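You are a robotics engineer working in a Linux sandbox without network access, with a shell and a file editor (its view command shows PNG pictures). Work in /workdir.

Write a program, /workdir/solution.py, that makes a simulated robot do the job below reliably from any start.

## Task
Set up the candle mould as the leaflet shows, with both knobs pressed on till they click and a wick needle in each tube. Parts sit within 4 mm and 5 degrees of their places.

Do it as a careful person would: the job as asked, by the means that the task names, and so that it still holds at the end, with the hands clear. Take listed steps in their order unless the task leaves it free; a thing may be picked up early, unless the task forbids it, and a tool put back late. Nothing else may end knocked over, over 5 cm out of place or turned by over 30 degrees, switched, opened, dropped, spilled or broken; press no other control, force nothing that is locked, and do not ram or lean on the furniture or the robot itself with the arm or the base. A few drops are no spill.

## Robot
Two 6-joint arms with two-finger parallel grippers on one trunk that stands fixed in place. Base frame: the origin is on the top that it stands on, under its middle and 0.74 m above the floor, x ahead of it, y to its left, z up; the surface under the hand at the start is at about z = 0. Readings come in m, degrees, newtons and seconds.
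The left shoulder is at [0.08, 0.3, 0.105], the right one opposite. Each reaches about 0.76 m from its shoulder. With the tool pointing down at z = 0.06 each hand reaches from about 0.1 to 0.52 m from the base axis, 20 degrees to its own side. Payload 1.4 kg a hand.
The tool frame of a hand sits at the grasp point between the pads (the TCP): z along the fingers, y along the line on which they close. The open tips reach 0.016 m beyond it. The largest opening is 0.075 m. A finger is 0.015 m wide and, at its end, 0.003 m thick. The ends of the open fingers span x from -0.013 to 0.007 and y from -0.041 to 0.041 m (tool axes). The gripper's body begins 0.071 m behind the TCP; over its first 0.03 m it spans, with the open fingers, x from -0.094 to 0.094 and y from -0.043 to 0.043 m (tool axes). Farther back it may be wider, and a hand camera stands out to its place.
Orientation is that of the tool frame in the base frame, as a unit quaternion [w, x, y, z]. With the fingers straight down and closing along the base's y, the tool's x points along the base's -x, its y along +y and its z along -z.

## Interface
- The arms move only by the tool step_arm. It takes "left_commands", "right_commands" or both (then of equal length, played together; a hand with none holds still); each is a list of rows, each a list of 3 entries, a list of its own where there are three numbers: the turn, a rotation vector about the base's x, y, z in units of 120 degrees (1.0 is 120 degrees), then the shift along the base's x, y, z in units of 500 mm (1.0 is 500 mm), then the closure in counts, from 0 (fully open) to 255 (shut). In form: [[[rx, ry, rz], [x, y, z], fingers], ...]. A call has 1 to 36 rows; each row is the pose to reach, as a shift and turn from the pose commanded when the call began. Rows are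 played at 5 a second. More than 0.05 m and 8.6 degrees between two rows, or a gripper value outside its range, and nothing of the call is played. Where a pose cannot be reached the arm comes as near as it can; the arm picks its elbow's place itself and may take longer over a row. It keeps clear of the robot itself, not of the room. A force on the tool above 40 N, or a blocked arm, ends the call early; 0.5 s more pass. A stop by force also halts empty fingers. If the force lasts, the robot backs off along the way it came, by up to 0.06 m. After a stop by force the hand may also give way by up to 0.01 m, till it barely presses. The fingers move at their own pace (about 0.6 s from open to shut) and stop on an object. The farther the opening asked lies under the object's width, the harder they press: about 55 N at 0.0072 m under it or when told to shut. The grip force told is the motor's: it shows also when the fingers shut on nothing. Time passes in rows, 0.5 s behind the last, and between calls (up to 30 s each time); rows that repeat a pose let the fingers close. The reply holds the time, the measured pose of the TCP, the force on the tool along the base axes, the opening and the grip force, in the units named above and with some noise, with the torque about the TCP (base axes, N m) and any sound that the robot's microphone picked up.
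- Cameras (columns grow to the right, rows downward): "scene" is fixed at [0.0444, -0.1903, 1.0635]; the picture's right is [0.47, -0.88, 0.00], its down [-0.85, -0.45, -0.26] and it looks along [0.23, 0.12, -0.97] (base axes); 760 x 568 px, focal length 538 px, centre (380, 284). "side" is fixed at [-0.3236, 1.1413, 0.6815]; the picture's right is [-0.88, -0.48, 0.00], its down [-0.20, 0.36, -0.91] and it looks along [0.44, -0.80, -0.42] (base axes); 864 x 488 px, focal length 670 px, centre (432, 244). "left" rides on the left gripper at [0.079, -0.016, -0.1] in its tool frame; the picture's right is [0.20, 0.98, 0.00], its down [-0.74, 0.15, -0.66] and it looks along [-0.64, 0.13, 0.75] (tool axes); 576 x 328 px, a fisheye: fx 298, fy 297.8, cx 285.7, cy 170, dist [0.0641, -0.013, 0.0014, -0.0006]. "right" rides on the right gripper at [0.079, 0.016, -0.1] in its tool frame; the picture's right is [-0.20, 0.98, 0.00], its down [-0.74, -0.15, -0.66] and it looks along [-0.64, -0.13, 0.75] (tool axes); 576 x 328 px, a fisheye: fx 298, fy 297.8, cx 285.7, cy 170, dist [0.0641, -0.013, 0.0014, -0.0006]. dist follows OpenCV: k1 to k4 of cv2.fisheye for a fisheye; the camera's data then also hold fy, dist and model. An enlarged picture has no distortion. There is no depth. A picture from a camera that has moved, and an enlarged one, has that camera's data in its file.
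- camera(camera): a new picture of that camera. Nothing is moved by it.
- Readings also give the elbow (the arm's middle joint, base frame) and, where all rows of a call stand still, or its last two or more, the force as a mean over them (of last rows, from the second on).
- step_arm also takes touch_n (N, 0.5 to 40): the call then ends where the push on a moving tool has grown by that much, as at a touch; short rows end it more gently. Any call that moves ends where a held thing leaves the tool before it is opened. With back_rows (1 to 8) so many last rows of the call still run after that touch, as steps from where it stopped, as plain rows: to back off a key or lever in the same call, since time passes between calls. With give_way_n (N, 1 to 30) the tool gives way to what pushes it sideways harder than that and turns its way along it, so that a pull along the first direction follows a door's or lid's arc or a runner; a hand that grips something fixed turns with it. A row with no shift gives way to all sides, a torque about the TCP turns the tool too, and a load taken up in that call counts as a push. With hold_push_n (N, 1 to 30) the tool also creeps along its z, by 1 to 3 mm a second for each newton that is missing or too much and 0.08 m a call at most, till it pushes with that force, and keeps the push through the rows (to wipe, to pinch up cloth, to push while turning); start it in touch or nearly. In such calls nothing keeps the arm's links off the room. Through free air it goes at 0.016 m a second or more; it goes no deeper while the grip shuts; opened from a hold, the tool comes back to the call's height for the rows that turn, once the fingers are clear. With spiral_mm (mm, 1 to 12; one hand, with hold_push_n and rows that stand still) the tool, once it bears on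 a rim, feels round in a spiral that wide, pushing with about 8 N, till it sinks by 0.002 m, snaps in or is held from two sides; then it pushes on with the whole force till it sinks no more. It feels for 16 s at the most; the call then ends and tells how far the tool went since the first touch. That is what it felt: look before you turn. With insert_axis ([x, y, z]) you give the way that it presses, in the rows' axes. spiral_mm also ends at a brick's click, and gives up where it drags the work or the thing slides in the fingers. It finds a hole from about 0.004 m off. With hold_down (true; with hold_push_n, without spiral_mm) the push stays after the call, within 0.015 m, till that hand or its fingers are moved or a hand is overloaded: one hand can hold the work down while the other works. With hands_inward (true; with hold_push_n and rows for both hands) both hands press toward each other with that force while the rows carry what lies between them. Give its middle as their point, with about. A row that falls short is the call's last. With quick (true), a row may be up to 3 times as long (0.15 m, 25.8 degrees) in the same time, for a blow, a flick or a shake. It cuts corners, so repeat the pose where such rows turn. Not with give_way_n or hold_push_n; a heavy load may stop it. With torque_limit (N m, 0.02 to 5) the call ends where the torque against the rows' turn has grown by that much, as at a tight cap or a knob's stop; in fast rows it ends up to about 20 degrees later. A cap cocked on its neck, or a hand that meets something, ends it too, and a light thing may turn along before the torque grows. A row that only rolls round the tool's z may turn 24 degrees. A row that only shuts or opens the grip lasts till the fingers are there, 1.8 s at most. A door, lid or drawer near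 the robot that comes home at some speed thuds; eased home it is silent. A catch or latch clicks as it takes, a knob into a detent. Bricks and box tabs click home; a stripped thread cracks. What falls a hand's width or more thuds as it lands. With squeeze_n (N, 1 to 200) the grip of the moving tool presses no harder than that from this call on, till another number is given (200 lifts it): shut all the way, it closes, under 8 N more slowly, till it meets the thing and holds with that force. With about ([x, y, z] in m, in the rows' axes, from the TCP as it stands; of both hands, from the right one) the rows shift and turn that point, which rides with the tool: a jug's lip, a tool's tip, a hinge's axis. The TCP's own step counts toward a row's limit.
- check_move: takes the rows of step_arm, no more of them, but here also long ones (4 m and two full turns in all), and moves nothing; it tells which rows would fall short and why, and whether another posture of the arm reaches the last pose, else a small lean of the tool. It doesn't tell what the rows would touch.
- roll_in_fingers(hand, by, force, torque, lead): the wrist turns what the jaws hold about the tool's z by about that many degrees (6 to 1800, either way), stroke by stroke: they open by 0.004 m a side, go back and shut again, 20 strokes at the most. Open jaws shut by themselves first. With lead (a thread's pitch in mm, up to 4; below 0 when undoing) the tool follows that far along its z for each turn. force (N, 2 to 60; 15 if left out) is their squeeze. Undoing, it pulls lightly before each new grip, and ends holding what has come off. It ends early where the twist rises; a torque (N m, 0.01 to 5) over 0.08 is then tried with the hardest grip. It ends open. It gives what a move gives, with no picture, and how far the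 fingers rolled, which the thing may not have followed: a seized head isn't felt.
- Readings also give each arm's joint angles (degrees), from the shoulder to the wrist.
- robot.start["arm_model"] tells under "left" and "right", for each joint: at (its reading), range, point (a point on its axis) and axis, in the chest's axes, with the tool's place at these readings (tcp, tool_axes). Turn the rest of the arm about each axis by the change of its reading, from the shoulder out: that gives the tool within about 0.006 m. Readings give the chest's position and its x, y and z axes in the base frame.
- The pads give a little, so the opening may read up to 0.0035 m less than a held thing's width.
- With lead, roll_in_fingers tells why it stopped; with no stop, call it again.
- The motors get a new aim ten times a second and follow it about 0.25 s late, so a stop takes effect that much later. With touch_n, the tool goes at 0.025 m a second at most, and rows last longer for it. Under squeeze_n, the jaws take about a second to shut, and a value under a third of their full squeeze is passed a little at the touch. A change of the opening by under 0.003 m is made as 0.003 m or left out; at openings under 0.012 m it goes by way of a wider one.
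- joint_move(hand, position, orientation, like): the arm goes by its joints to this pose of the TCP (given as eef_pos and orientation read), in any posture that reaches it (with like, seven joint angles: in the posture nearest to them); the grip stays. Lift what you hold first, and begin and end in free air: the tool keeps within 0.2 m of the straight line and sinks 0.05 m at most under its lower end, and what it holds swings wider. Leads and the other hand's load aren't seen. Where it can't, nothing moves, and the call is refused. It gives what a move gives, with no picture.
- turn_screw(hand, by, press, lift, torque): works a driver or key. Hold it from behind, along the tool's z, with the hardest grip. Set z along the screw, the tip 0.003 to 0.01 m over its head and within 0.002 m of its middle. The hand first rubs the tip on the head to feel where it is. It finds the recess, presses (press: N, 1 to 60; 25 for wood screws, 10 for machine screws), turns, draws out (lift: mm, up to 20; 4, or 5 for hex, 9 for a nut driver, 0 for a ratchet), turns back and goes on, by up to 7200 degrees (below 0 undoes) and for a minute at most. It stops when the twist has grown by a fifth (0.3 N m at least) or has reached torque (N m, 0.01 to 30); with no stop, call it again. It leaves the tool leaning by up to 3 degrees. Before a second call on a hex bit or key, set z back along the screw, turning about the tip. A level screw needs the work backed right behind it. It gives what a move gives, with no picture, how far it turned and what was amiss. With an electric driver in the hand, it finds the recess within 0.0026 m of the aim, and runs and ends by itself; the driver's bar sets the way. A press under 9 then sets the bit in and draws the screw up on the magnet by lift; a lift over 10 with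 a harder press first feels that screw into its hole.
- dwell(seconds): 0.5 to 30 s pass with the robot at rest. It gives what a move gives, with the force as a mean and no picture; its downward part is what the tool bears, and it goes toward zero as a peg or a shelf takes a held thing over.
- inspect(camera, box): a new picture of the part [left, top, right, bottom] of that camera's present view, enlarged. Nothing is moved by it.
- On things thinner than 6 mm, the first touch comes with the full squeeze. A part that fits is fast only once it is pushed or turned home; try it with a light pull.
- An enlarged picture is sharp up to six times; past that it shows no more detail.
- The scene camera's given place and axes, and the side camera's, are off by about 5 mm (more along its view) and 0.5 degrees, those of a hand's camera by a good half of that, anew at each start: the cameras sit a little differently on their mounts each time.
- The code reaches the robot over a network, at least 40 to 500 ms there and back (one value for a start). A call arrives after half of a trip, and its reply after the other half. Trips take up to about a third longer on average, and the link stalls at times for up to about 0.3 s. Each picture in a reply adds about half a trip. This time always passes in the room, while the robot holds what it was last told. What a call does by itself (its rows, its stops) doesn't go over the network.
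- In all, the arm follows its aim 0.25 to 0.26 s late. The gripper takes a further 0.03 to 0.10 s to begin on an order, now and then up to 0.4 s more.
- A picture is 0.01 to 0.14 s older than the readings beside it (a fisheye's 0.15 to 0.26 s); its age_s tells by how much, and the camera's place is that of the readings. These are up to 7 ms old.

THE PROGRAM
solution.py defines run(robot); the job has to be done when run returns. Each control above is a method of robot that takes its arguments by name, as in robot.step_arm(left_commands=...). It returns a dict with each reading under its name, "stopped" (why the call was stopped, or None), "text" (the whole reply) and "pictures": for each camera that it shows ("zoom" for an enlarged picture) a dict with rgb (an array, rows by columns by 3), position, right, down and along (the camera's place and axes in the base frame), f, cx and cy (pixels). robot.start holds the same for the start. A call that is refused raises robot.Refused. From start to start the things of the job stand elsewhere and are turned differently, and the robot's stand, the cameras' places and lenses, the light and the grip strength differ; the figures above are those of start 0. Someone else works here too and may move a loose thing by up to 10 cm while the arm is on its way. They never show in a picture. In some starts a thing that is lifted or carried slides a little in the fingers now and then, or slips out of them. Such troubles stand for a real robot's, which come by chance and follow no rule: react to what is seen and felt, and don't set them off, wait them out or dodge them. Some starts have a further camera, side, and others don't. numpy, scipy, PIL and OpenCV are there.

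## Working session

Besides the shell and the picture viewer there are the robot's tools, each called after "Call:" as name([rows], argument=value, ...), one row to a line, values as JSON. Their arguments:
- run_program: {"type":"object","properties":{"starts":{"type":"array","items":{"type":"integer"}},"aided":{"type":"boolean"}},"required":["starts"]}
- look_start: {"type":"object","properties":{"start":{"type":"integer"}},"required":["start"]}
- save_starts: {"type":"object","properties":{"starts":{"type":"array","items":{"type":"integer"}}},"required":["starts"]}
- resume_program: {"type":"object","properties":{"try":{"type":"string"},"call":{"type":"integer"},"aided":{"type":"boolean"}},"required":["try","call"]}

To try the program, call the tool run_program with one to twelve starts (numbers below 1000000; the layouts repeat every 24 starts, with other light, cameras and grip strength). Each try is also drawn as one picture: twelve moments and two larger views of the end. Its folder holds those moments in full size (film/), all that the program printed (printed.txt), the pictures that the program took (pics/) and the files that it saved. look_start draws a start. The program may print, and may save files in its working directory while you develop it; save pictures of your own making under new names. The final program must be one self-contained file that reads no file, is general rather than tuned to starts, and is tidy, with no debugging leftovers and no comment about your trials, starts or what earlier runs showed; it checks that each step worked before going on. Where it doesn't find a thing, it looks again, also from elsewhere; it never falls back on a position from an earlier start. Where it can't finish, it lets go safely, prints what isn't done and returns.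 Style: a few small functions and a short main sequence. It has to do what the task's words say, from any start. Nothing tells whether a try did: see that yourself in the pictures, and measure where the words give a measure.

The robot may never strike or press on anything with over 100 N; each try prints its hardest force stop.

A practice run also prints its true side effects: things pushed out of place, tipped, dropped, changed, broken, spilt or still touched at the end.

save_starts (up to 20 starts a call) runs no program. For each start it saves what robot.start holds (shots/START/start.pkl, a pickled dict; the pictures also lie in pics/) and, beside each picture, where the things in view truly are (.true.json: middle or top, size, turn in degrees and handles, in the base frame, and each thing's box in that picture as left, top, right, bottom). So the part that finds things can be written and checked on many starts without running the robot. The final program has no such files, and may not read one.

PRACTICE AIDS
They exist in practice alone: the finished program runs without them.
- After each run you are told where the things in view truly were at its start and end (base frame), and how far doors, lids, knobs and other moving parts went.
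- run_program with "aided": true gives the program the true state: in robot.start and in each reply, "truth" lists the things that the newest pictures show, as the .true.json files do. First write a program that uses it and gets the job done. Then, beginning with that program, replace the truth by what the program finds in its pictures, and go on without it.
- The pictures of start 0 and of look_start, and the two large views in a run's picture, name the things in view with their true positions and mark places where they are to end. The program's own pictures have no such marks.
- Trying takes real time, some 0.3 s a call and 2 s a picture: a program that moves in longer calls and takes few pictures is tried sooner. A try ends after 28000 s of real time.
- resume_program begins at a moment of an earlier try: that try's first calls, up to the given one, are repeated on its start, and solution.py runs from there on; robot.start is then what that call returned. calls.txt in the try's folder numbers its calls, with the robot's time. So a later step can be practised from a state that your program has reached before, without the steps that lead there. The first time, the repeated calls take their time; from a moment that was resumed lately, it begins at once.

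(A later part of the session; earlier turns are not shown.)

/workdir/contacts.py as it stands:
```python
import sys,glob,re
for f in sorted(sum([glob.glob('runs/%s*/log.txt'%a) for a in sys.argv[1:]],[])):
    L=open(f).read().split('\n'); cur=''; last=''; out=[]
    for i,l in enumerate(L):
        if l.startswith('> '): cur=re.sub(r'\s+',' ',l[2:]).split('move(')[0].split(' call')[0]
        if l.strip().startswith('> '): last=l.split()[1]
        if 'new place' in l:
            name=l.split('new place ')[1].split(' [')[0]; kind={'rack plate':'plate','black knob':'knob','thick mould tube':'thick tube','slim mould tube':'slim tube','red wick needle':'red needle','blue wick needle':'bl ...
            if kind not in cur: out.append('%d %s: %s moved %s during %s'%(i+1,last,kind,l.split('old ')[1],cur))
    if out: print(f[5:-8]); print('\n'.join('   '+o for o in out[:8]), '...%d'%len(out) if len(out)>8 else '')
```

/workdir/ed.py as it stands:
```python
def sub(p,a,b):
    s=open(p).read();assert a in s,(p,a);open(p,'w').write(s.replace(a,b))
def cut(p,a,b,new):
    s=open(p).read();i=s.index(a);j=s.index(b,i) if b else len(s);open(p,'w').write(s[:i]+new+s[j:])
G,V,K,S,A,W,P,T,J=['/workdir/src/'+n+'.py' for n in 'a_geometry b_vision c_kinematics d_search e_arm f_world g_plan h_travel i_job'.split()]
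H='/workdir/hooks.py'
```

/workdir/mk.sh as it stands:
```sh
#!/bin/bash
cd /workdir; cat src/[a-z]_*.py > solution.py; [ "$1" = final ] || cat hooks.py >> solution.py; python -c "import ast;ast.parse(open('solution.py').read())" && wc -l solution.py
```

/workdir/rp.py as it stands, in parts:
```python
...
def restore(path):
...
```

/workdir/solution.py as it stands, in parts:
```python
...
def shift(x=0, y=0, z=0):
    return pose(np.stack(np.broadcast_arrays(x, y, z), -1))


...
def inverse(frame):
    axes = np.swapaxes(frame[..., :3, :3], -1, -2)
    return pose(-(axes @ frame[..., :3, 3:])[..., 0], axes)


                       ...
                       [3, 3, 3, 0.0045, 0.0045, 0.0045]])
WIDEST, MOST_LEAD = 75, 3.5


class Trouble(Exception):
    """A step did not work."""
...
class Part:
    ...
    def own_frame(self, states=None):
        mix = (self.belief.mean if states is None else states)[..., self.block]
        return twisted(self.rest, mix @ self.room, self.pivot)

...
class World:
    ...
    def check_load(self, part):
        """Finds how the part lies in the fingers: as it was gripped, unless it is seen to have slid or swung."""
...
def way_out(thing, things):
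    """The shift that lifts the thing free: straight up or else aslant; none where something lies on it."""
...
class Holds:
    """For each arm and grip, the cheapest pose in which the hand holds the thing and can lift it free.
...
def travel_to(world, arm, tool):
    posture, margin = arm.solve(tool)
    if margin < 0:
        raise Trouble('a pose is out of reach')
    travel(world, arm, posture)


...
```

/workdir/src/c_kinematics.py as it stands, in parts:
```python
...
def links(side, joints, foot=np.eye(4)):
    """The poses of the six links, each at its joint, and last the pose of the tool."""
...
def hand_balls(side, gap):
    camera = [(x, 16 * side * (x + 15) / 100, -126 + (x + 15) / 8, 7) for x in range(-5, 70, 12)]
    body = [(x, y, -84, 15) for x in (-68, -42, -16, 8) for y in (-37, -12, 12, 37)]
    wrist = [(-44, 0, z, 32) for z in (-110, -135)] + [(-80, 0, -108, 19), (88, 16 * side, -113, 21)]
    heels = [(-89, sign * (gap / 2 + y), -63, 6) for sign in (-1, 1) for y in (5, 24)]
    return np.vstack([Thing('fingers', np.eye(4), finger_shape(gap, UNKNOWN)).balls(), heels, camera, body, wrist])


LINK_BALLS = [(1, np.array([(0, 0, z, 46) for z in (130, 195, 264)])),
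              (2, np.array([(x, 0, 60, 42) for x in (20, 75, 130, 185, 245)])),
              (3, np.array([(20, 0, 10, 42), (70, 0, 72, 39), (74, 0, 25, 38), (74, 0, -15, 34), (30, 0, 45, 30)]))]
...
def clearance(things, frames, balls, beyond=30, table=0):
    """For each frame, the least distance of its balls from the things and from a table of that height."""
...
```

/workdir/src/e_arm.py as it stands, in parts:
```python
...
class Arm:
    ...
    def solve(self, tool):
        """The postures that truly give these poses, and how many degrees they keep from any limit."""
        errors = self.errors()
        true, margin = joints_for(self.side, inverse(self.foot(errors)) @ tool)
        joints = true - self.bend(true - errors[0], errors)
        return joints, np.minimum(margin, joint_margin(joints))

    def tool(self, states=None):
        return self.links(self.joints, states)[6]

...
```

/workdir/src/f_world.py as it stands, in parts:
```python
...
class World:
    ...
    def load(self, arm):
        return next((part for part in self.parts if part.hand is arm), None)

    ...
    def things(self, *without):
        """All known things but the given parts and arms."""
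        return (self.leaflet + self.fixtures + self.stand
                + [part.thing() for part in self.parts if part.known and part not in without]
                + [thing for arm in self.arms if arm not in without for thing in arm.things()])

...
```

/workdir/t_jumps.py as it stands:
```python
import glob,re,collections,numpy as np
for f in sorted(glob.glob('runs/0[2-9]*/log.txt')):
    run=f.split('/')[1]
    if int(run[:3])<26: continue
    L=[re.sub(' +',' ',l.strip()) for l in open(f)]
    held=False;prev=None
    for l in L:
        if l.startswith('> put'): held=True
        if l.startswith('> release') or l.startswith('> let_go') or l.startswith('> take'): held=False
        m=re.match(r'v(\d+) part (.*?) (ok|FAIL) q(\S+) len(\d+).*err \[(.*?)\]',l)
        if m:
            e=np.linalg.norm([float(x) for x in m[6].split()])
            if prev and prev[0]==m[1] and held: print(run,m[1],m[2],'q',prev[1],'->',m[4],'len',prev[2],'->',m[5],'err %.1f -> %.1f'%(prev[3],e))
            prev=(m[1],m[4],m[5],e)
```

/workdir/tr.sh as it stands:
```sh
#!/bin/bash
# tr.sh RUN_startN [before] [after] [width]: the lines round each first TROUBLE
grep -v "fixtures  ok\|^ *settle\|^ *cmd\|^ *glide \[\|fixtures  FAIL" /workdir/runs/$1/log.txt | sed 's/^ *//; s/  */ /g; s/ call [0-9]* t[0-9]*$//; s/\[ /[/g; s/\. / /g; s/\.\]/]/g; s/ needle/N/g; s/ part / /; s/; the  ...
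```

Call:
run_program(starts=[1047,1095,1105,1109,1048,1024,1112,1127], aided=true)

```text
start 1047: the program ran to its end; ended at 1109 s after 778 calls; force stops 0; side effects: none; picture: runs/043_start1047/film.png
truly, at the start (base frame, m): rack plate middle [0.152, 0.23, 0.006], turned 93.0 degrees; slim mould tube middle [0.308, 0.342, 0.067], turned -90.0 degrees; blue wick needle middle [0.346, -0.18, 0.062], turned -90.0 degrees; slim mould tube middle [0.308, 0.278, 0.067], turned -90.0 degrees; blue wick needle middle [0.346, -0.244, 0.062], turned -90.0 degrees; thick mould tube middle [0.454, 0.436, 0.016], turned -140.0 degrees; red wick needle middle [0.598, -0.274, 0.011], turned -96.0 degrees; thick mould tube middle [0.31, 0.41, 0.016], turned -102.0 degrees; red wick needle middle [0.228, -0.268, 0.011], turned 24.0 degrees; black knob middle [0.475, -0.281, 0.015], turned -71.0 degrees; black knob middle [0.229, -0.119, 0.015], turned 140.0 degrees; candle mould leaflet middle [0.613, 0.081, 0.133], turned -102.0 degrees
truly, at the end (base frame, m): rack plate middle [0.331, 0.051, 0.081], turned 90.0 degrees; slim mould tube middle [0.33, 0.119, 0.069], turned 161.0 degrees; blue wick needle middle [0.329, 0.119, 0.097], turned -48.0 degrees; slim mould tube middle [0.33, -0.019, 0.069], turned 126.0 degrees; blue wick needle middle [0.329, -0.02, 0.097], turned -99.0 degrees; thick mould tube middle [0.33, 0.026, 0.069], turned -145.0 degrees; red wick needle middle [0.33, 0.025, 0.097], turned 75.0 degrees; thick mould tube middle [0.33, 0.074, 0.069], turned -9.0 degrees; red wick needle middle [0.33, 0.074, 0.097], turned 98.0 degrees; black knob middle [0.33, -0.058, 0.102], turned -16.0 degrees; black knob middle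 [0.33, 0.158, 0.102], turned 125.0 degrees
The candle mould is set up.

start 1095: the program ran to its end; ended at 976 s after 762 calls; force stops 0; side effects: none; picture: runs/043_start1095/film.png
truly, at the start (base frame, m): rack plate middle [0.152, 0.23, 0.006], turned 93.0 degrees; slim mould tube middle [0.308, 0.342, 0.067], turned -90.0 degrees; blue wick needle middle [0.346, -0.18, 0.062], turned -90.0 degrees; slim mould tube middle [0.308, 0.278, 0.067], turned -90.0 degrees; blue wick needle middle [0.346, -0.244, 0.062], turned -90.0 degrees; thick mould tube middle [0.454, 0.436, 0.016], turned -140.0 degrees; red wick needle middle [0.598, -0.274, 0.011], turned -96.0 degrees; thick mould tube middle [0.31, 0.41, 0.016], turned -102.0 degrees; red wick needle middle [0.228, -0.268, 0.011], turned 24.0 degrees; black knob middle [0.475, -0.281, 0.015], turned -71.0 degrees; black knob middle [0.229, -0.119, 0.015], turned 140.0 degrees; candle mould leaflet middle [0.613, 0.081, 0.133], turned -102.0 degrees
truly, at the end (base frame, m): rack plate middle [0.331, 0.051, 0.081], turned 90.0 degrees; slim mould tube middle [0.33, -0.019, 0.069], turned -176.0 degrees; blue wick needle middle [0.33, 0.119, 0.097], turned -49.0 degrees; slim mould tube middle [0.33, 0.119, 0.069], turned -170.0 degrees; blue wick needle middle [0.33, -0.019, 0.097], turned -76.0 degrees; thick mould tube middle [0.33, 0.026, 0.069], turned -149.0 degrees; red wick needle middle [0.329, 0.027, 0.097], turned 36.0 degrees; thick mould tube middle [0.33, 0.074, 0.069], turned -7.0 degrees; red wick needle middle [0.33, 0.073, 0.097], turned 98.0 degrees; black knob middle [0.33, -0.058, 0.102], turned -30.0 degrees; black knob middle [0.33, 0.158,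 0.102], turned -130.0 degrees
The candle mould is set up.

start 1105: the program ran to its end; ended at 1212 s after 927 calls; force stops 0; side effects: none; picture: runs/043_start1105/film.png
truly, at the start (base frame, m): rack plate middle [0.149, -0.117, 0.006], turned 120.0 degrees; slim mould tube middle [0.308, 0.192, 0.067], turned -90.0 degrees; blue wick needle middle [0.346, -0.33, 0.062], turned -90.0 degrees; slim mould tube middle [0.308, 0.128, 0.067], turned -90.0 degrees; blue wick needle middle [0.346, -0.394, 0.062], turned -90.0 degrees; thick mould tube middle [0.216, 0.194, 0.016], turned -18.0 degrees; red wick needle middle [0.183, -0.427, 0.011], turned -107.0 degrees; thick mould tube middle [0.279, 0.075, 0.015], turned -98.0 degrees; red wick needle middle [0.291, -0.531, 0.011], turned 80.0 degrees; black knob middle [0.42, -0.089, 0.015], turned -10.0 degrees; black knob middle [0.382, -0.24, 0.015], turned -151.0 degrees; candle mould leaflet middle [0.588, -0.234, 0.133], turned -80.0 degrees
truly, at the end (base frame, m): rack plate middle [0.331, -0.099, 0.081], turned 90.0 degrees; slim mould tube middle [0.33, -0.169, 0.069], turned -47.0 degrees; blue wick needle middle [0.331, -0.169, 0.097], turned -12.0 degrees; slim mould tube middle [0.33, -0.031, 0.069], turned -180.0 degrees; blue wick needle middle [0.33, -0.031, 0.097], turned -42.0 degrees; thick mould tube middle [0.33, -0.124, 0.069], turned 38.0 degrees; red wick needle middle [0.33, -0.123, 0.097], turned 65.0 degrees; thick mould tube middle [0.33, -0.076, 0.069], turned 53.0 degrees; red wick needle middle [0.329, -0.076, 0.097], turned 101.0 degrees; black knob middle [0.33, 0.008, 0.102], turned -51.0 degrees; black knob middle [0.33, -0.208, 0.102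], turned -77.0 degrees
the left arm stopped in row 8 (left hand): the held thing left the tool; the commanded pose is now the measured one
the left arm stopped in row 8 (left hand): the held thing left the tool; the commanded pose is now the measured one
the left hand does not get to its place
the thick tube is held up
The candle mould is set up.

start 1109: the program ran to its end; ended at 1301 s after 891 calls; force stops 0; side effects: none; picture: runs/043_start1109/film.png
truly, at the start (base frame, m): rack plate middle [0.175, 0.156, 0.013], turned 94.0 degrees; slim mould tube middle [0.308, 0.392, 0.067], turned -90.0 degrees; blue wick needle middle [0.346, -0.13, 0.062], turned -90.0 degrees; slim mould tube middle [0.308, 0.328, 0.067], turned -90.0 degrees; blue wick needle middle [0.346, -0.194, 0.062], turned -90.0 degrees; thick mould tube middle [0.27, 0.137, 0.025], turned -28.0 degrees; red wick needle middle [0.274, -0.301, 0.011], turned 102.0 degrees; thick mould tube middle [0.404, 0.275, 0.015], turned -82.0 degrees; red wick needle middle [0.426, -0.013, 0.011], turned -166.0 degrees; black knob middle [0.394, 0.179, 0.015], turned 126.0 degrees; black knob middle [0.167, -0.056, 0.015], turned 101.0 degrees; candle mould leaflet middle [0.618, 0.087, 0.133], turned -87.0 degrees
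truly, at the end (base frame, m): rack plate middle [0.331, 0.101, 0.081], turned -90.0 degrees; slim mould tube middle [0.33, 0.031, 0.069], turned 119.0 degrees; blue wick needle middle [0.33, 0.169, 0.097], turned -43.0 degrees; slim mould tube middle [0.33, 0.169, 0.069], turned -162.0 degrees; blue wick needle middle [0.33, 0.03, 0.097], turned -54.0 degrees; thick mould tube middle [0.33, 0.124, 0.069], turned -27.0 degrees; red wick needle middle [0.329, 0.123, 0.097], turned 98.0 degrees; thick mould tube middle [0.33, 0.076, 0.069], turned -25.0 degrees; red wick needle middle [0.33, 0.075, 0.097], turned -153.0 degrees; black knob middle [0.33, -0.008, 0.102], turned -109.0 degrees; black knob middle [0.33, 0.208, 0.102], turned 32.0 degrees
the thick tube is not where it was
The candle mould is set up.

start 1048: the program ran to its end; ended at 1216 s after 931 calls; force stops 0; side effects: none; picture: runs/043_start1048/film.png
truly, at the start (base frame, m): rack plate middle [0.174, -0.031, 0.006], turned 103.0 degrees; slim mould tube middle [0.308, 0.392, 0.067], turned -90.0 degrees; blue wick needle middle [0.346, -0.13, 0.062], turned -90.0 degrees; slim mould tube middle [0.308, 0.328, 0.067], turned -90.0 degrees; blue wick needle middle [0.346, -0.194, 0.062], turned -90.0 degrees; thick mould tube middle [0.215, 0.304, 0.016], turned 118.0 degrees; red wick needle middle [0.374, 0.19, 0.02], turned 31.0 degrees; thick mould tube middle [0.462, 0.341, 0.015], turned -147.0 degrees; red wick needle middle [0.386, 0.041, 0.019], turned 71.0 degrees; black knob middle [0.271, -0.197, 0.015], turned -63.0 degrees; black knob middle [0.529, -0.065, 0.015], turned 51.0 degrees; candle mould leaflet middle [0.614, 0.194, 0.133], turned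 -83.0 degrees
truly, at the end (base frame, m): rack plate middle [0.33, 0.1, 0.081], turned 90.0 degrees; slim mould tube middle [0.33, 0.169, 0.069], turned 143.0 degrees; blue wick needle middle [0.329, 0.169, 0.097], turned -95.0 degrees; slim mould tube middle [0.33, 0.031, 0.069], turned 121.0 degrees; blue wick needle middle [0.329, 0.03, 0.097], turned -105.0 degrees; thick mould tube middle [0.33, 0.076, 0.069], turned 86.0 degrees; red wick needle middle [0.33, 0.075, 0.097], turned 81.0 degrees; thick mould tube middle [0.33, 0.124, 0.069], turned -60.0 degrees; red wick needle middle [0.33, 0.124, 0.097], turned 126.0 degrees; black knob middle [0.33, 0.208, 0.102], turned -2.0 degrees; black knob middle [0.33, -0.008, 0.102], turned 77.0 degrees
the left arm fell short
The candle mould is set up.

start 1024: the program ran to its end; ended at 1299 s after 816 calls; force stops 0; side effects: none; picture: runs/043_start1024/film.png
truly, at the start (base frame, m): rack plate middle [0.174, -0.031, 0.006], turned 103.0 degrees; slim mould tube middle [0.308, 0.392, 0.067], turned -90.0 degrees; blue wick needle middle [0.346, -0.13, 0.062], turned -90.0 degrees; slim mould tube middle [0.308, 0.328, 0.067], turned -90.0 degrees; blue wick needle middle [0.346, -0.194, 0.062], turned -90.0 degrees; thick mould tube middle [0.215, 0.304, 0.016], turned 118.0 degrees; red wick needle middle [0.374, 0.19, 0.02], turned 31.0 degrees; thick mould tube middle [0.462, 0.341, 0.015], turned -147.0 degrees; red wick needle middle [0.386, 0.041, 0.019], turned 71.0 degrees; black knob middle [0.271, -0.197, 0.015], turned -63.0 degrees; black knob middle [0.529, -0.065, 0.015], turned 51.0 degrees; candle mould leaflet middle [0.614, 0.194, 0.133], turned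 -83.0 degrees
truly, at the end (base frame, m): rack plate middle [0.33, 0.101, 0.081], turned 90.0 degrees; slim mould tube middle [0.33, 0.031, 0.069], turned 125.0 degrees; blue wick needle middle [0.329, 0.169, 0.097], turned -45.0 degrees; slim mould tube middle [0.33, 0.169, 0.069], turned -168.0 degrees; blue wick needle middle [0.33, 0.031, 0.097], turned -112.0 degrees; thick mould tube middle [0.33, 0.076, 0.069], turned 83.0 degrees; red wick needle middle [0.329, 0.124, 0.097], turned 87.0 degrees; thick mould tube middle [0.33, 0.124, 0.069], turned -48.0 degrees; red wick needle middle [0.329, 0.076, 0.097], turned 82.0 degrees; black knob middle [0.33, 0.208, 0.102], turned -40.0 degrees; black knob middle [0.33, -0.008, 0.102], turned 75.0 degrees
the red needle does not lie as planned
The candle mould is set up.

start 1112: the program ran to its end; ended at 1193 s after 850 calls; force stops 0; side effects: none; picture: runs/043_start1112/film.png
truly, at the start (base frame, m): rack plate middle [0.175, 0.363, 0.006], turned 77.0 degrees; slim mould tube middle [0.308, 0.492, 0.067], turned -90.0 degrees; blue wick needle middle [0.346, -0.03, 0.062], turned -90.0 degrees; slim mould tube middle [0.308, 0.428, 0.067], turned -90.0 degrees; blue wick needle middle [0.346, -0.094, 0.062], turned -90.0 degrees; thick mould tube middle [0.294, 0.565, 0.016], turned -89.0 degrees; red wick needle middle [0.453, 0.233, 0.011], turned -28.0 degrees; thick mould tube middle [0.419, 0.354, 0.015], turned -26.0 degrees; red wick needle middle [0.239, 0.041, 0.011], turned 71.0 degrees; black knob middle [0.276, 0.181, 0.015], turned -94.0 degrees; black knob middle [0.434, 0.063, 0.015], turned -77.0 degrees
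truly, at the end (base frame, m): rack plate middle [0.331, 0.2, 0.081], turned 90.0 degrees; slim mould tube middle [0.33, 0.131, 0.069], turned -174.0 degrees; blue wick needle middle [0.33, 0.268, 0.097], turned -82.0 degrees; slim mould tube middle [0.33, 0.269, 0.069], turned -114.0 degrees; blue wick needle middle [0.329, 0.131, 0.097], turned -34.0 degrees; thick mould tube middle [0.33, 0.176, 0.069], turned 22.0 degrees; red wick needle middle [0.329, 0.224, 0.097], turned 97.0 degrees; thick mould tube middle [0.33, 0.224, 0.069], turned 15.0 degrees; red wick needle middle [0.33, 0.176, 0.097], turned 146.0 degrees; black knob middle [0.33, 0.092, 0.102], turned 151.0 degrees; black knob middle [0.33, 0.308, 0.102], turned -66.0 degrees
The candle mould is set up.

start 1127: the program ran to its end; ended at 927 s after 745 calls; force stops 0; side effects: none; picture: runs/043_start1127/film.png
truly, at the start (base frame, m): rack plate middle [0.418, 0.315, 0.011], turned -75.0 degrees; slim mould tube middle [0.308, 0.592, 0.067], turned -90.0 degrees; blue wick needle middle [0.346, 0.07, 0.062], turned -90.0 degrees; slim mould tube middle [0.308, 0.528, 0.067], turned -90.0 degrees; blue wick needle middle [0.346, 0.006, 0.062], turned -90.0 degrees; thick mould tube middle [0.442, 0.539, 0.016], turned 35.0 degrees; red wick needle middle [0.178, -0.063, 0.011], turned -45.0 degrees; thick mould tube middle [0.137, 0.397, 0.016], turned 24.0 degrees; red wick needle middle [0.488, -0.086, 0.011], turned -31.0 degrees; black knob middle [0.202, 0.197, 0.015], turned -109.0 degrees; black knob middle [0.146, 0.076, 0.015], turned -101.0 degrees
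truly, at the end (base frame, m): rack plate middle [0.331, 0.3, 0.081], turned -90.0 degrees; slim mould tube middle [0.33, 0.231, 0.069], turned -153.0 degrees; blue wick needle middle [0.329, 0.369, 0.097], turned -79.0 degrees; slim mould tube middle [0.33, 0.369, 0.069], turned -27.0 degrees; blue wick needle middle [0.329, 0.231, 0.097], turned 5.0 degrees; thick mould tube middle [0.33, 0.324, 0.069], turned 39.0 degrees; red wick needle middle [0.33, 0.324, 0.097], turned 49.0 degrees; thick mould tube middle [0.33, 0.276, 0.069], turned 168.0 degrees; red wick needle middle [0.329, 0.276, 0.097], turned 23.0 degrees; black knob middle [0.33, 0.192, 0.102], turned 180.0 degrees; black knob middle [0.33, 0.408, 0.102], turned -88.0 degrees
The candle mould is set up.
```

```bash
cd /workdir; ./tr.sh 043_start1105 14 5 190 | tail -80; echo =======; ./tr.sh 043_start1048 10 8 190 | tail -30
```

```text
v34 thick tube ok q0.96 len269 moved [-0.1 -1.2 1 ] [-0.7 0.5 -0 ] err [-0.9 0.1 0.6] true [1 24 128] yaw 53.0 tilt 1
> slide_down left 114.4 4
glide held [0 0 -53.5] off [0.6 0.8 8.2] [-0.4 -0.2 0 ] F [-2 0.7 -2.2] gap 30.0 lead 1.5 call 271
= True z 115.6
> release thick tube[1 25 70] to[0 24 69]
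v35 thick tube ok q0.75 len279 moved [-0.2 -1.2 -0.7] [0.6 -0.1 0 ] err [-1.2 -1.2 -0.6] true [1 24 69] yaw 53.0 tilt 0
> move_home to[0 -24 69]
> carry thick tube[-114 295 15] move(left cost 2.7 lean 70 at [12 0 111.2])to[0 -24 69]
> take thick tube[-114 295 15] move(left cost 2.7 lean 70 at [12 0 111.2])to[0 -24 69]
v36 thick tube ok q0.89 len386 moved [1.1 -0.6 0.5] [0.3 -0.1 -0.3] err [0.3 0.1 -0.4] true [-113 294 16] yaw -18.0 tilt 90
v37 thick tube ok q0.83 len366 moved [0 0.2 0 ] [-0.1 0 -0 ] err [0.3 0.3 -0.2] true [-113 294 16] yaw -18.0 tilt 90
> put thick tube[-114 296 70] to[0 -24 69]
v38 thick tube ok q0.85 len287 moved [0.5 -0.1 -0.2] [-0.2 0.1 -0.1] err [0.5 -0.1 0.9] true [-114 295 69] yaw -18.0 tilt 90
!! call 301 step_arm stopped in row 8 (left hand): the held thing left the tool
TROUBLE the left arm stopped in row 8 (left hand): the held thing left the tool
> let_go left
** new place thick mould tube [252 115 16] tilt 90 nearest old 5
> let_go right
> look_round
> survey
v39 thick tube ok q0.84 len523 moved [0 0.1 -0.1] [-0.1 -0 -0 ] err [-0.5 0.6 -0.6] true [-78 215 16] yaw 3.0 tilt 90
> move_home to[0 -24 69]
> carry thick tube[-79 216 15] move(left cost 5.3 lean 70 at [12 0 104.2])to[0 -24 69]
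> take thick tube[-79 216 15] move(left cost 5.3 lean 70 at [12 0 104.2])to[0 -24 69]
v40 thick tube ok q0.95 len336 moved [0.9 -0.7 1 ] [0.5 0 0.2] err [0.4 -0.1 0.4] true [-78 215 16] yaw 3.0 tilt 90
v41 thick tube ok q0.87 len350 moved [-0 0 -0.2] [-0.4 0 -0 ] err [0.4 -0 0.3] true [-78 215 16] yaw 3.0 tilt 90
> put thick tube[-77 214 71] to[0 -24 69]
v42 thick tube ok q0.89 len277 moved [-0 0.4 -0.4] [-0.2 -0 0.5] err [0.3 0.2 0.5] true [-78 214 70] yaw 4.0 tilt 90
!! call 340 step_arm stopped in row 8 (left hand): the held thing left the tool
TROUBLE the left arm stopped in row 8 (left hand): the held thing left the tool
> let_go left
** new place thick mould tube [169 79 16] tilt 90 nearest old 49
** new place thick mould tube [166 80 16] tilt 90 nearest old 3
glide held [0 0 40] off [3.2 -5.9 -22.2] [-1.8 -0.8 0.1] F [-1.5 2.3 -1.1] gap 11.9 lead 2.1 call 344
> let_go right
> look_round
> survey
v43 thick tube ok q0.88 len526 moved [-0 0.1 -0.4] [-0.4 0.1 0 ] err [-0.7 0.3 -1 ] true [-163 180 16] yaw -10.0 tilt 90
> move_home to[0 -24 69]
> carry thick tube[-164 180 15] move(left cost 5.2 lean 70 at [12 0 104.2])to[0 -24 69]
> take thick tube[-164 180 15] move(left cost 5.2 lean 70 at [12 0 104.2])to[0 -24 69]
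v44 thick tube ok q0.80 len378 moved [1 -0.4 0.6] [0.5 -0.1 -0.4] err [0.2 -0.2 -0.3] true [-163 180 16] yaw -10.0 tilt 90
v45 thick tube ok q0.86 len348 moved [-0 0 0.3] [0.2 -0 0.1] err [0.1 -0.1 0 ] true [-163 180 16] yaw -10.0 tilt 90
> put thick tube[-163 180 71] to[0 -24 69]
v46 thick tube ok q0.76 len281 moved [0.8 -0.2 -1.8] [-1.6 0.3 0.3] err [0.3 -0.3 -1 ] true [-163 180 70] yaw -10.0 tilt 90
> lower thick tube[-3 -16 157]
v47 thick tube ok q0.90 len285 moved [1.5 -1.6 -0.2] [-0.9 -0.4 0 ] err [-0.3 0.2 -0.3] true [-3 -18 156] yaw 59.0 tilt 4
> line_up thick tube[-3 -18 156] 0 2
v48 thick tube ok q0.93 len284 moved [1.4 -1.4 -0.3] [-0.9 -0.5 0 ] err [-0.4 0.2 0.3] true [0 -21 149] yaw 60.0 tilt 2
TROUBLE the left hand does not get to its place
> put thick tube[-4 -9 163] to[0 -24 69]
v49 thick tube ok q0.86 len276 moved [2.3 -1 -0.2] [-0.4 -1.1 -0 ] err [1.3 0.5 0.1] true [-4 -9 162] yaw 59.0 tilt 3
> lower thick tube[1 -20 163]
v50 thick tube ok q0.94 len276 moved [1.5 -0.8 -0.4] [-0.5 -0.7 -0 ] err [0.3 0.8 -0.2] true [-1 -21 163] yaw 59.0 tilt 1
> line_up thick tube[-1 -20 163] 0 2
glide held [0.4 -2.8 -11.7] off [-0.7 5 8.9] [0.9 0.4 -0 ] F [0 1.2 -2.6] gap 30.4 lead 3.5 call 398
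TROUBLE the thick tube is held up
> put thick tube[-4 -14 166] to[0 -24 69]
v51 thick tube ok q0.91 len282 moved [1.8 -0.8 -0.2] [-0.5 -0.8 -0 ] err [0.4 0.8 -0.1] true [-3 -14 168] yaw 59.0 tilt 2
> lower thick tube[-1 -15 157]
v52 thick tube ok q0.95 len277 moved [1.3 -0.9 -0.2] [-0.6 -0.4 -0 ] err [-1 -0.1 0.3] true [-1 -15 157] yaw 41.0 tilt 2
> line_up thick tube[-2 -15 157] 0 2
=======
> release thick tube[0 24 70] to[0 24 69]
v43 thick tube ok q0.89 len153 moved [1.4 -0.2 0.8] [-0.6 -0.7 -0 ] err [0.4 -1.2 0.9] true [1 25 69] yaw -60.0 tilt 1
> move_home to[0 -24 69]
> detour
= move(left cost 7.8 lean 120 at [9.4 0 47.3])to[-120 -358 16]
> carry thick tube[-114 205 16] move(left cost 7.8 lean 120 at [9.4 0 47.3])to[-120 -358 16]
> take thick tube[-114 205 16] move(left cost 7.8 lean 120 at [9.4 0 47.3])to[-120 -358 16]
v44 thick tube ok q0.95 len350 moved [-1 -0.3 0.7] [0.7 -1.4 -0.4] err [-0.8 1 0.4] true [-114 204 16] yaw 118.0 tilt 90
v45 thick tube ok q0.97 len227 moved [-0.1 -0.1 0.1] [-0 0 0.1] err [-0.9 0.8 0.5] true [-114 204 16] yaw 118.0 tilt 90
!! call 361 step_arm None ["left hand out of reach, approached as far as the arm can: row 1 (row 1: the arm would meet the robot's body; short by 0.004 m and 0.0 degrees)"]
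TROUBLE the left arm fell short
> let_go left
> let_go right
> look_round
> survey
> move_home to[0 -24 69]
> detour
= move(left cost 6.2 lean 110 at [10.6 0 74 ])to[-141 243 16]
> carry thick tube[-115 205 16] move(left cost 6.2 lean 110 at [10.6 0 74 ])to[-141 243 16]
```

```bash
cd /workdir && python contacts.py 043; python t_jumps.py | grep ^043; python t_leans.py | cut -c1-250 | head -8
```

```text
043_start1024
   489 slide_down: slim tube moved 2 during carry blue needle[ 16. -231. 62.] 
   532 slide_down: plate moved 2 during carry blue needle[ 15. -294. 62.] 
   533 slide_down: slim tube moved 2 during carry blue needle[ 15. -294. 62.]  
043_start1047
   342 line_up: thick tube moved 2 during carry red needle[-102. -317. 11.] 
   421 slide_down: plate moved 2 during carry red needle[-130. -300. 10.] 
   461 slide_down: slim tube moved 2 during carry blue needle[ 16. -230. 61.] 
   504 slide_down: slim tube moved 3 during carry blue needle[ 15. -294. 62.]  
043_start1048
   422 line_up: plate moved 2 during carry slim tube[-21. 229. 67.] 
   561 slide_down: slim tube moved 2 during carry blue needle[ 20. -229. 62.] 
   601 slide_down: slim tube moved 2 during carry blue needle[ 16. -294. 62.] 
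   602 slide_down: slim tube moved 2 during carry blue needle[ 16. -294. 62.]  
043_start1095
   455 slide_down: slim tube moved 2 during carry blue needle[ 16. -229. 61.]  
043_start1105
   209 let_go: thick tube moved 5 during let_go left
   240 let_go: thick tube moved 49 during let_go left
   242 let_go: thick tube moved 3 during let_go left
   618 slide_down: slim tube moved 2 during carry blue needle[ 15. -227. 61.]  
043_start1109
   509 line_up: thick tube moved 2 during carry red needle[-116. -360. 11.] 
   554 slide_down: slim tube moved 2 during carry blue needle[ 16. -231. 62.]  
043_start1112
   471 slide_down: thick tube moved 2 during carry red needle[-115. -450. 11.]  
043_start1127
   472 slide_down: slim tube moved 2 during carry blue needle[ 16. -294. 62.]  
043_start1024 80 red needle q 0.47 -> 0.80 len 499 -> 487 err 6.4 -> 3.1
043_start1112 25 knob q 0.59 -> 0.61 len 152 -> 153 err 0.7 -> 2.1
(-110, True, False) 1 median 3.0 max 3.0 []
(-90, True, False) 2 median 2.7 max 2.9 []
(-80, True, False) 3 median 2.0 max 2.5 []
(-70, False, False) 3 median 1.1 max 9.8 [('043_start1112', 10, [])]
(-70, False, True) 2 median 1.5 max 1.5 []
(-60, False, False) 2 median 2.1 max 3.2 []
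(-60, False, True) 10 median 3.1 max 21.5 [('042_start1047', 21, ['the right hand does not get to its place']), ('042_start1095', 19, ['the red needle is held up']), ('042_start1119', 6, ['the red needle is not seen where it was '])]
(30, False, True) 60 median 1.3 max 4.4 []
```

```bash
cd /workdir && awk '/v46 part/{f=1} f' runs/043_start1105/log.txt | grep -v "fixtures  ok" | sed 's/^ *//; s/  */ /g' | head -62 | cut -c1-190; cat > t_st.py <<'E'
import sys
from rp import *
for n in sys.argv[2:]:
    name,w,args,true=restore('/workdir/runs/%s/d%03d.pkl'%(sys.argv[1],int(n)))
    part=args[-1];arm=part.hand or args[0]
    fr=arm.links(arm.joints);balls=hand_balls(arm.side,arm.gap)
    print(n,arm.name,'joints',arm.joints.round(1),'aim',arm.aim.round(1),'lead',arm.lead.round(1),'margin',arm.solve(arm.tool())[1].round(1),'tool z',arm.tool()[:3,2].round(2))
    print('   ',{t.name+str(k):round(float(min([clearance([t],fr[6],balls,60,-1e3)]+[clearance([t],fr[l],s,60,-1e3) for l,s in LINK_BALLS]))) for k,t in enumerate(w.things(part,arm)) if min([clearance([t],fr[6],balls,60,-1e3)]+[clearance([t],fr[l],s,60,-1e3) for l,s in LINK_BALLS])<25})
E
python t_st.py 043_start1105 47 48 49 50 51 52 53
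```

```text
v46 part thick tube ok q0.76 len281 moved [ 0.8 -0.2 -1.8] [-1.6 0.3 0.3] err [ 0.3 -0.3 -1. ] true [-163. 180. 70.] yaw -10.0 tilt 90
> lower thick tube[ -3. -16. 157.] call 377 t682
v47 part thick tube ok q0.90 len285 moved [ 1.5 -1.6 -0.2] [-0.9 -0.4 0. ] err [-0.3 0.2 -0.3] true [ -3. -18. 156.] yaw 59.0 tilt 4
> line_up thick tube[ -3. -18. 156.] 0 2 call 379 t684
glide [ 1. -4.1 -5. ] off [ 0.3 2. -1. ] [0.5 1.1 0.5] F [ 0.7 -0.6 -1.6] gap 30.4 lead 3.5 call 380
v48 part thick tube ok q0.93 len284 moved [ 1.4 -1.4 -0.3] [-0.9 -0.5 0. ] err [-0.4 0.2 0.3] true [ 0. -21. 149.] yaw 60.0 tilt 2
TROUBLE the left hand does not get to its place
TROUBLE the left hand does not get to its place
glide [0. 0. 2.8] off [-1.4 4.3 3.7] [ 0.5 0.1 -0. ] F [ 0.3 -0.4 -2.2] gap 30.4 lead 3.5 call 389
TROUBLE the left hand does not get to its place
> put thick tube[ -4. -9. 163.] to[ 0. -24. 69.] call 389 t691
v49 part thick tube ok q0.86 len276 moved [ 2.3 -1. -0.2] [-0.4 -1.1 -0. ] err [1.3 0.5 0.1] true [ -4. -9. 162.] yaw 59.0 tilt 3
> lower thick tube[ 1. -20. 163.] call 392 t695
v50 part thick tube ok q0.94 len276 moved [ 1.5 -0.8 -0.4] [-0.5 -0.7 -0. ] err [ 0.3 0.8 -0.2] true [ -1. -21. 163.] yaw 59.0 tilt 1
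> line_up thick tube[ -1. -20. 163.] 0 2 call 394 t698
glide held [ 0.4 -2.8 -11.7] off [-0.7 5. 8.9] [ 0.9 0.4 -0. ] F [ 0. 1.2 -2.6] gap 30.4 lead 3.5 call 398
TROUBLE the thick tube is held up
TROUBLE the thick tube is held up
glide [0. 0. 0.] off [-2.6 4.2 6.2] [ 0.6 0.1 -0.4] F [-0.5 5. -3.6] gap 30.4 lead 3.5 call 399
TROUBLE the thick tube is held up
> put thick tube[ -4. -14. 166.] to[ 0. -24. 69.] call 399 t700
v51 part thick tube ok q0.91 len282 moved [ 1.8 -0.8 -0.2] [-0.5 -0.8 -0. ] err [ 0.4 0.8 -0.1] true [ -3. -14. 168.] yaw 59.0 tilt 2
> lower thick tube[ -1. -15. 157.] call 402 t703
v52 part thick tube ok q0.95 len277 moved [ 1.3 -0.9 -0.2] [-0.6 -0.4 -0. ] err [-1. -0.1 0.3] true [ -1. -15. 157.] yaw 41.0 tilt 2
> line_up thick tube[ -2. -15. 157.] 0 2 call 404 t706
glide [ 2.2 -7.4 -6.2] off [-1.7 3. 0.4] [ 0.5 0. -0.1] F [-0.5 1. -2.6] gap 30.4 lead 3.5 call 406
v53 part thick tube ok q0.88 len276 moved [ 1.3 -0.8 -0.2] [-0.6 -0.6 0. ] err [-0.9 0.3 -0.3] true [ -1. -21. 152.] yaw 41.0 tilt 1
settle 4.1 -> 0.9 in 2
v54 part thick tube ok q0.88 len276 moved [ 1. -0.9 -0.1] [-0.7 -0.3 0. ] err [-0.8 0.2 -0.3] true [ 0. -24. 153.] yaw 41.0 tilt 1
> line_up thick tube[ -1. -24. 153.] 24 1 call 412 t712
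glide [ 0.4 -0.2 -25.7] off [-0.9 3. -2.4] [0.8 0.5 0. ] F [-0.1 -0.3 0.3] gap 30.4 lead 3.5 call 415
v55 part thick tube ok q0.93 len216 moved [ 1.8 -1.2 -0. ] [-0.6 -0.8 -0. ] err [-0.2 -0.4 -0.1] true [ 0. -20. 125.] yaw 41.0 tilt 1
settle 4.2 -> 1.9 in 5
v56 part thick tube ok q0.91 len222 moved [ 1.1 -1.2 -0.2] [-0.7 -0.4 0. ] err [-0.5 0.2 -0. ] true [ -1. -23. 125.] yaw 41.0 tilt 1
settle 2.5 -> 2.1 in 5
v57 part thick tube ok q0.90 len216 moved [ 1.4 -0.7 -0.5] [-0.4 -0.5 -0. ] err [ 0. -0.2 -0.2] true [ 0. -22. 125.] yaw 41.0 tilt 1
settle 2.4 -> 3.4 in 5
v58 part thick tube ok q0.86 len219 moved [ 1.8 -0.8 0.1] [-0.5 -0.8 -0. ] err [ 0.4 -0.5 0.3] true [ 0. -21. 126.] yaw 41.0 tilt 1
settle 2.9 -> 1.9 in 5
v59 part thick tube ok q0.93 len221 moved [ 1.4 -0.7 -0.3] [-0.4 -0.6 0. ] err [-0.2 -0.4 0.5] true [ -1. -22. 126.] yaw 41.0 tilt 1
settle 2.3 -> 3.8 in 5
glide [ 1.2 -2.5 -10.4] off [ 0.3 1.6 -0.2] [0.4 0.2 0.2] F [ 0.5 -0.7 -2.2] gap 29.7 lead 3.5 call 455
> slide_down left 114.3 4 call 455 t735
glide held [ 0. 0. -52.8] off [-0.5 0.3 8.8] [-1. -0.4 0.2] F [ 0.6 -1.7 -2.7] gap 29.7 lead 3.5 call 470
= True z 116.1
> release thick tube[ 0. -22. 71.] to[ 0. -24. 69.] call 470 t740
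** new place thick mould tube [ 330. -124. 69.] tilt 1 nearest old 4
cmd set_fingers lag [-3. -3.1 -1.5] z 117.7 F [ 0.2 0.3 -0.9] gap 39.6 call 471
glide [ 0. 0. 22.] off [1. 0.4 0.1] [-0.2 -0.6 0. ] F [ 0.4 2.2 -1.3] gap 39.6 lead 2.1 call 474
glide [ 0. 0. 33.] off [ 0.6 -0.4 1.9] [-0.2 0. 0. ] F [ 0.2 1.1 -0.7] gap 39.6 lead 2.2 call 476
v60 part thick tube ok q0.96 len203 moved [ 0.6 -0.3 0.1] [-0.4 2.3 0. ] err [-0.4 -0.3 0.2] true [ 1. -24. 69.] yaw 38.0 tilt 0
> move_home to[ 0. 69. 69.] call 478 t743
> carry slim tube[-21. 229. 67.] move(left cost 0.4 lean 30 at [ 3.7 0. 104.5])to[ 0. 69. 69.] call 478 t772
> take slim tube[-21. 229. 67.] move(left cost 0.4 lean 30 at [ 3.7 0. 104.5])to[ 0. 69. 69.] call 478 t772
cmd set_fingers lag [-2.8 -3.3 -0.7] z 176.3 F [ 0.1 -0.3 -0.8] gap 47.9 call 479
glide [1.5 1.2 1. ] off [-0.6 -0.4 -1.1] [-0.1 0. -0.3] F [-0.1 -0.5 -0.4] gap 47.9 lead 1.6 call 481
v61 part slim tube ok q0.69 len312 moved [ 0.4 -0.7 0.9] [ 0.5 -0.8 0. ] err [0.5 0. 1. ] true [-21. 228. 67.] yaw -90.0 tilt 0
glide [ 0.5 -0.2 -31.4] off [-0.2 -0.7 0.6] [-0.3 0.5 0. ] F [-0.3 -0.3 0.6] gap 47.9 lead 2.0 call 485
v62 part slim tube ok q0.71 len309 moved [ 0.2 -0. -0.1] [-0. -0.2 0. ] err [0.7 0. 0.9] true [-21. 228. 67.] yaw -90.0 tilt 0
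settle 0.6 -> 0.6 in 0
glide [ 0.2 0.4 -22.8] off [-0.3 0.5 0.7] [ 0.1 -0.1 -0.1] F [ 0. -0.1 0.4] gap 47.9 lead 1.8 call 491
settle 0.7 -> 0.7 in 0
47 left joints [ 72.6  40.2  46.4  74.  154.3  65.6] aim [ 72.2  36.6  51.3  68.8 155.5  63.4] lead [-0.5 -2.9  3.5 -3.4  0.9 -1.9] margin 11.7 tool z [ 0.91  0.12 -0.39]
    {}
48 left joints [ 72.9  37.4  53.8  66.8 155.6  65.3] aim [ 72.6  33.4  59.6  60.1 157.2  62.1] lead [-0.4 -3.5  3.5 -3.5  1.4 -2.8] margin 10.4 tool z [ 0.92  0.11 -0.36]
    {}
49 left joints [ 73.   35.5  54.   68.8 156.   63.7] aim [ 72.6  32.7  57.4  64.3 157.4  61. ] lead [-0.4 -3.1  3.4 -3.5  1.4 -2.7] margin 10.0 tool z [ 0.93  0.12 -0.36]
    {}
50 left joints [ 72.9  37.9  50.   69.6 155.8  64.3] aim [ 72.7  34.   55.8  63.3 156.9  61.7] lead [-0.3 -3.5  3.5 -3.5  1.2 -2.6] margin 10.2 tool z [ 0.93  0.11 -0.36]
    {}
51 left joints [ 73.1  35.1  54.2  67.3 155.8  63. ] aim [ 72.7  32.7  57.2  63.2 157.   61.2] lead [-0.4 -2.7  3.2 -3.5  1.2 -2.1] margin 10.2 tool z [ 0.93  0.1  -0.36]
    {}
52 left joints [ 70.9  17.   87.8  25.  143.7  32.8] aim [ 70.5  15.   89.9  20.7 143.9  31.1] lead [-0.4 -2.3  2.4 -3.5  0.5 -1.8] margin 22.3 tool z [ 0.92 -0.17 -0.35]
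    {}
53 left joints [ 70.8  17.1  89.3  22.2 142.8  32.8] aim [ 70.3  15.9  90.8  18.4 143.   31.5] lead [-0.5 -1.4  1.6 -3.5  0.2 -1.3] margin 23.2 tool z [ 0.92 -0.19 -0.35]
    {}
```

```bash
cd /workdir && cat > t_lead.py <<'E'
import glob,pickle,numpy as np,collections
R=collections.defaultdict(list)
for f in sorted(glob.glob('runs/03[0-7]*/d*.pkl')+glob.glob('runs/04*/d*.pkl')):
    d=pickle.load(open(f,'rb'))
    if d['name']!='check_load': continue
    k=d['args'][0][1];p=d['state']['parts'][k];a=d['state']['arms'][p['hand']]
    R[['plate','thick','thick','knob','knob','slim','slim','red','red','blue','blue'][k]].append((a['lead'],a['aim']-a['joints'],f))
np.set_printoptions(precision=1,suppress=True)
for k,v in R.items():
    L=np.array([x[0] for x in v]);print(k,len(L),'mean',L.mean(0),'p95',np.percentile(abs(L),95,axis=0),'saturated',(abs(L)>3.45).sum(0),collections.Counter(x[2].split('/')[1] for x in v if abs(x[0]).max()>3.45).most_common(6))
E
python t_lead.py
```

```text
plate 95 mean [-0.1  0.3 -0.7 -0.  -0.2 -0.2] p95 [0.6 1.2 1.8 1.  0.9 0.9] saturated [0 0 0 0 0 0] []
knob 185 mean [-0.1  0.4 -0.4  0.  -0.1 -0.3] p95 [0.7 1.4 1.7 1.  0.7 1.1] saturated [0 0 0 0 0 0] []
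thick 322 mean [-0.1 -0.2 -0.2 -1.  -0.1 -0.3] p95 [0.9 1.5 1.8 3.5 1.8 1.6] saturated [ 0  2  3 18  0  1] [('043_start1105', 13), ('030_start85', 3), ('030_start88', 1), ('042_start1048', 1), ('043_start1024', 1)]
slim 252 mean [ 0.1  0.1 -0.4 -0.5 -0.2 -0.2] p95 [0.8 0.8 1.4 1.2 0.9 0.9] saturated [0 0 0 0 0 0] []
red 322 mean [-0.1  0.1 -0.1 -0.2 -0.1 -0.1] p95 [0.8 0.9 1.7 1.9 1.2 1. ] saturated [0 0 0 0 0 0] []
blue 253 mean [-0.   0.2 -0.1 -0.1 -0.1 -0.3] p95 [0.7 1.2 1.8 1.4 0.9 1. ] saturated [0 0 1 0 0 0] [('036_start113', 1)]
```

```bash
cd /workdir && python - <<'E'
from ed import *
sub(A,"WIDEST, MOST_LEAD = 75, 3.5\n","WIDEST, MOST_LEAD = 75, np.array([3.5, 3.5, 3.5, 5.5, 3.5, 3.5])\n")
E
./mk.sh; cat >> solution.py <<'E'
_put, _free = put, free_spots
_F = dict(left={'red needle': 3, 'blue needle': 3, 'slim tube': 3})
def put(world, part, target):
    if target in world.slots and _F['left'].get(part.name, 0) > 0:
        _F['left'][part.name] -= 1
        if _F['left'][part.name] == 2:
            world.check_load(part)
            holds = Holds([part.hand], target, world.things(part, *world.arms), held=inverse(part.own_frame()))
            travel_to(world, part.hand, shift(z=holds.way_out[2]) @ holds.tools[0, 0])
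        raise Trouble('forced')
    return _put(world, part, target)
def free_spots(name, things, stances=(), count=60):
    return [] if stances == [] else _free(name, things, stances, count)
E
```

```text
1972 solution.py
```

Call:
run_program(starts=[1105,1122,1111], aided=true)

```text
start 1105: the program ran to its end; ended at 1388 s after 1041 calls; force stops 0; side effects: none; picture: runs/044_start1105/film.png
truly, at the start (base frame, m): rack plate middle [0.149, -0.117, 0.006], turned 120.0 degrees; slim mould tube middle [0.308, 0.192, 0.067], turned -90.0 degrees; blue wick needle middle [0.346, -0.33, 0.062], turned -90.0 degrees; slim mould tube middle [0.308, 0.128, 0.067], turned -90.0 degrees; blue wick needle middle [0.346, -0.394, 0.062], turned -90.0 degrees; thick mould tube middle [0.216, 0.194, 0.016], turned -18.0 degrees; red wick needle middle [0.183, -0.427, 0.011], turned -107.0 degrees; thick mould tube middle [0.279, 0.075, 0.015], turned -98.0 degrees; red wick needle middle [0.291, -0.531, 0.011], turned 80.0 degrees; black knob middle [0.42, -0.089, 0.015], turned -10.0 degrees; black knob middle [0.382, -0.24, 0.015], turned -151.0 degrees; candle mould leaflet middle [0.588, -0.234, 0.133], turned -80.0 degrees
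truly, at the end (base frame, m): rack plate middle [0.33, -0.099, 0.081], turned 90.0 degrees; slim mould tube middle [0.33, -0.031, 0.069], turned 166.0 degrees; blue wick needle middle [0.33, -0.031, 0.097], turned 60.0 degrees; slim mould tube middle [0.33, -0.169, 0.069], turned -93.0 degrees; blue wick needle middle [0.33, -0.169, 0.097], turned -93.0 degrees; thick mould tube middle [0.33, -0.124, 0.069], turned 102.0 degrees; red wick needle middle [0.329, -0.124, 0.097], turned 92.0 degrees; thick mould tube middle [0.33, -0.076, 0.069], turned 53.0 degrees; red wick needle middle [0.33, -0.075, 0.097], turned 95.0 degrees; black knob middle [0.33, 0.008, 0.102], turned -49.0 degrees; black knob middle [0.33, -0.208, 0.102], turned -78.0 degrees
forced
forced
forced
forced
forced
forced
there is no free place
there is no free place
forced
forced
forced
the blue needle is not seen where it was put
the blue needle is held up
the blue needle is held up
The candle mould is set up.

start 1122: the program ran to its end; ended at 1698 s after 1000 calls; force stops 0; side effects: none; picture: runs/044_start1122/film.png
truly, at the start (base frame, m): rack plate middle [0.154, 0.157, 0.006], turned 89.0 degrees; slim mould tube middle [0.308, 0.392, 0.067], turned -90.0 degrees; blue wick needle middle [0.346, -0.13, 0.062], turned -90.0 degrees; slim mould tube middle [0.308, 0.328, 0.067], turned -90.0 degrees; blue wick needle middle [0.346, -0.194, 0.062], turned -90.0 degrees; thick mould tube middle [0.436, 0.46, 0.016], turned -139.0 degrees; red wick needle middle [0.065, -0.102, 0.011], turned -95.0 degrees; thick mould tube middle [0.415, 0.319, 0.059], turned 8.0 degrees; red wick needle middle [0.335, -0.049, 0.019], turned -43.0 degrees; black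 knob middle [0.199, -0.125, 0.015], turned -168.0 degrees; black knob middle [0.424, 0.083, 0.015], turned -148.0 degrees; candle mould leaflet middle [0.628, 0.083, 0.133], turned -98.0 degrees
truly, at the end (base frame, m): rack plate middle [0.33, 0.1, 0.081], turned -90.0 degrees; slim mould tube middle [0.33, 0.031, 0.069], turned -163.0 degrees; blue wick needle middle [0.329, 0.03, 0.097], turned 62.0 degrees; slim mould tube middle [0.33, 0.169, 0.069], turned 169.0 degrees; blue wick needle middle [0.329, 0.169, 0.097], turned -49.0 degrees; thick mould tube middle [0.33, 0.076, 0.069], turned 109.0 degrees; red wick needle middle [0.33, 0.123, 0.097], turned -71.0 degrees; thick mould tube middle [0.33, 0.124, 0.069], turned -63.0 degrees; red wick needle middle [0.33, 0.076, 0.097], turned 75.0 degrees; black knob middle [0.33, 0.208, 0.102], turned -106.0 degrees; black knob middle [0.33, -0.008, 0.102], turned -160.0 degrees
the left arm stopped in row 1 (left hand): the held thing left the tool; the commanded pose is now the measured one
forced
forced
forced
forced
forced
forced
the red needle is not seen where it was put
forced
forced
forced
the blue needle is not seen where it was put
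the left arm stopped in row 6 (left hand): the held thing left the tool; the commanded pose is now the measured one
The candle mould is set up.

start 1111: the program ran to its end; ended at 1320 s after 949 calls; force stops 0; side effects: none; picture: runs/044_start1111/film.png
truly, at the start (base frame, m): rack plate middle [0.176, 0.083, 0.014], turned 107.0 degrees; slim mould tube middle [0.308, 0.392, 0.067], turned -90.0 degrees; blue wick needle middle [0.346, -0.13, 0.062], turned -90.0 degrees; slim mould tube middle [0.308, 0.328, 0.067], turned -90.0 degrees; blue wick needle middle [0.346, -0.194, 0.062], turned -90.0 degrees; thick mould tube middle [0.231, 0.443, 0.016], turned -170.0 degrees; red wick needle middle [0.462, -0.055, 0.011], turned 45.0 degrees; thick mould tube middle [0.435, 0.082, 0.015], turned 140.0 degrees; red wick needle middle [0.52, 0.004, 0.011], turned -177.0 degrees; black knob middle [0.425, -0.281, 0.015], turned -16.0 degrees; black knob middle [0.145, -0.196, 0.015], turned 165.0 degrees; candle mould leaflet middle [0.633, 0.048, 0.133], turned -90.0 degrees
truly, at the end (base frame, m): rack plate middle [0.33, 0.1, 0.081], turned -90.0 degrees; slim mould tube middle [0.33, 0.031, 0.069], turned 174.0 degrees; blue wick needle middle [0.33, 0.03, 0.097], turned 171.0 degrees; slim mould tube middle [0.33, 0.168, 0.069], turned 169.0 degrees; blue wick needle middle [0.33, 0.168, 0.097], turned -111.0 degrees; thick mould tube middle [0.33, 0.124, 0.069], turned 47.0 degrees; red wick needle middle [0.329, 0.076, 0.097], turned -22.0 degrees; thick mould tube middle [0.33, 0.076, 0.069], turned 120.0 degrees; red wick needle middle [0.331, 0.124, 0.097], turned 102.0 degrees; black knob middle [0.33,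 -0.008, 0.102], turned -17.0 degrees; black knob middle [0.33, 0.208, 0.102], turned 178.0 degrees
the knob is not where it was
forced
forced
forced
forced
forced
forced
the right arm stopped in row 1 (right hand): the held thing left the tool; the commanded pose is now the measured one
forced
forced
forced
the blue needle is not seen where it was put
The candle mould is set up.
```

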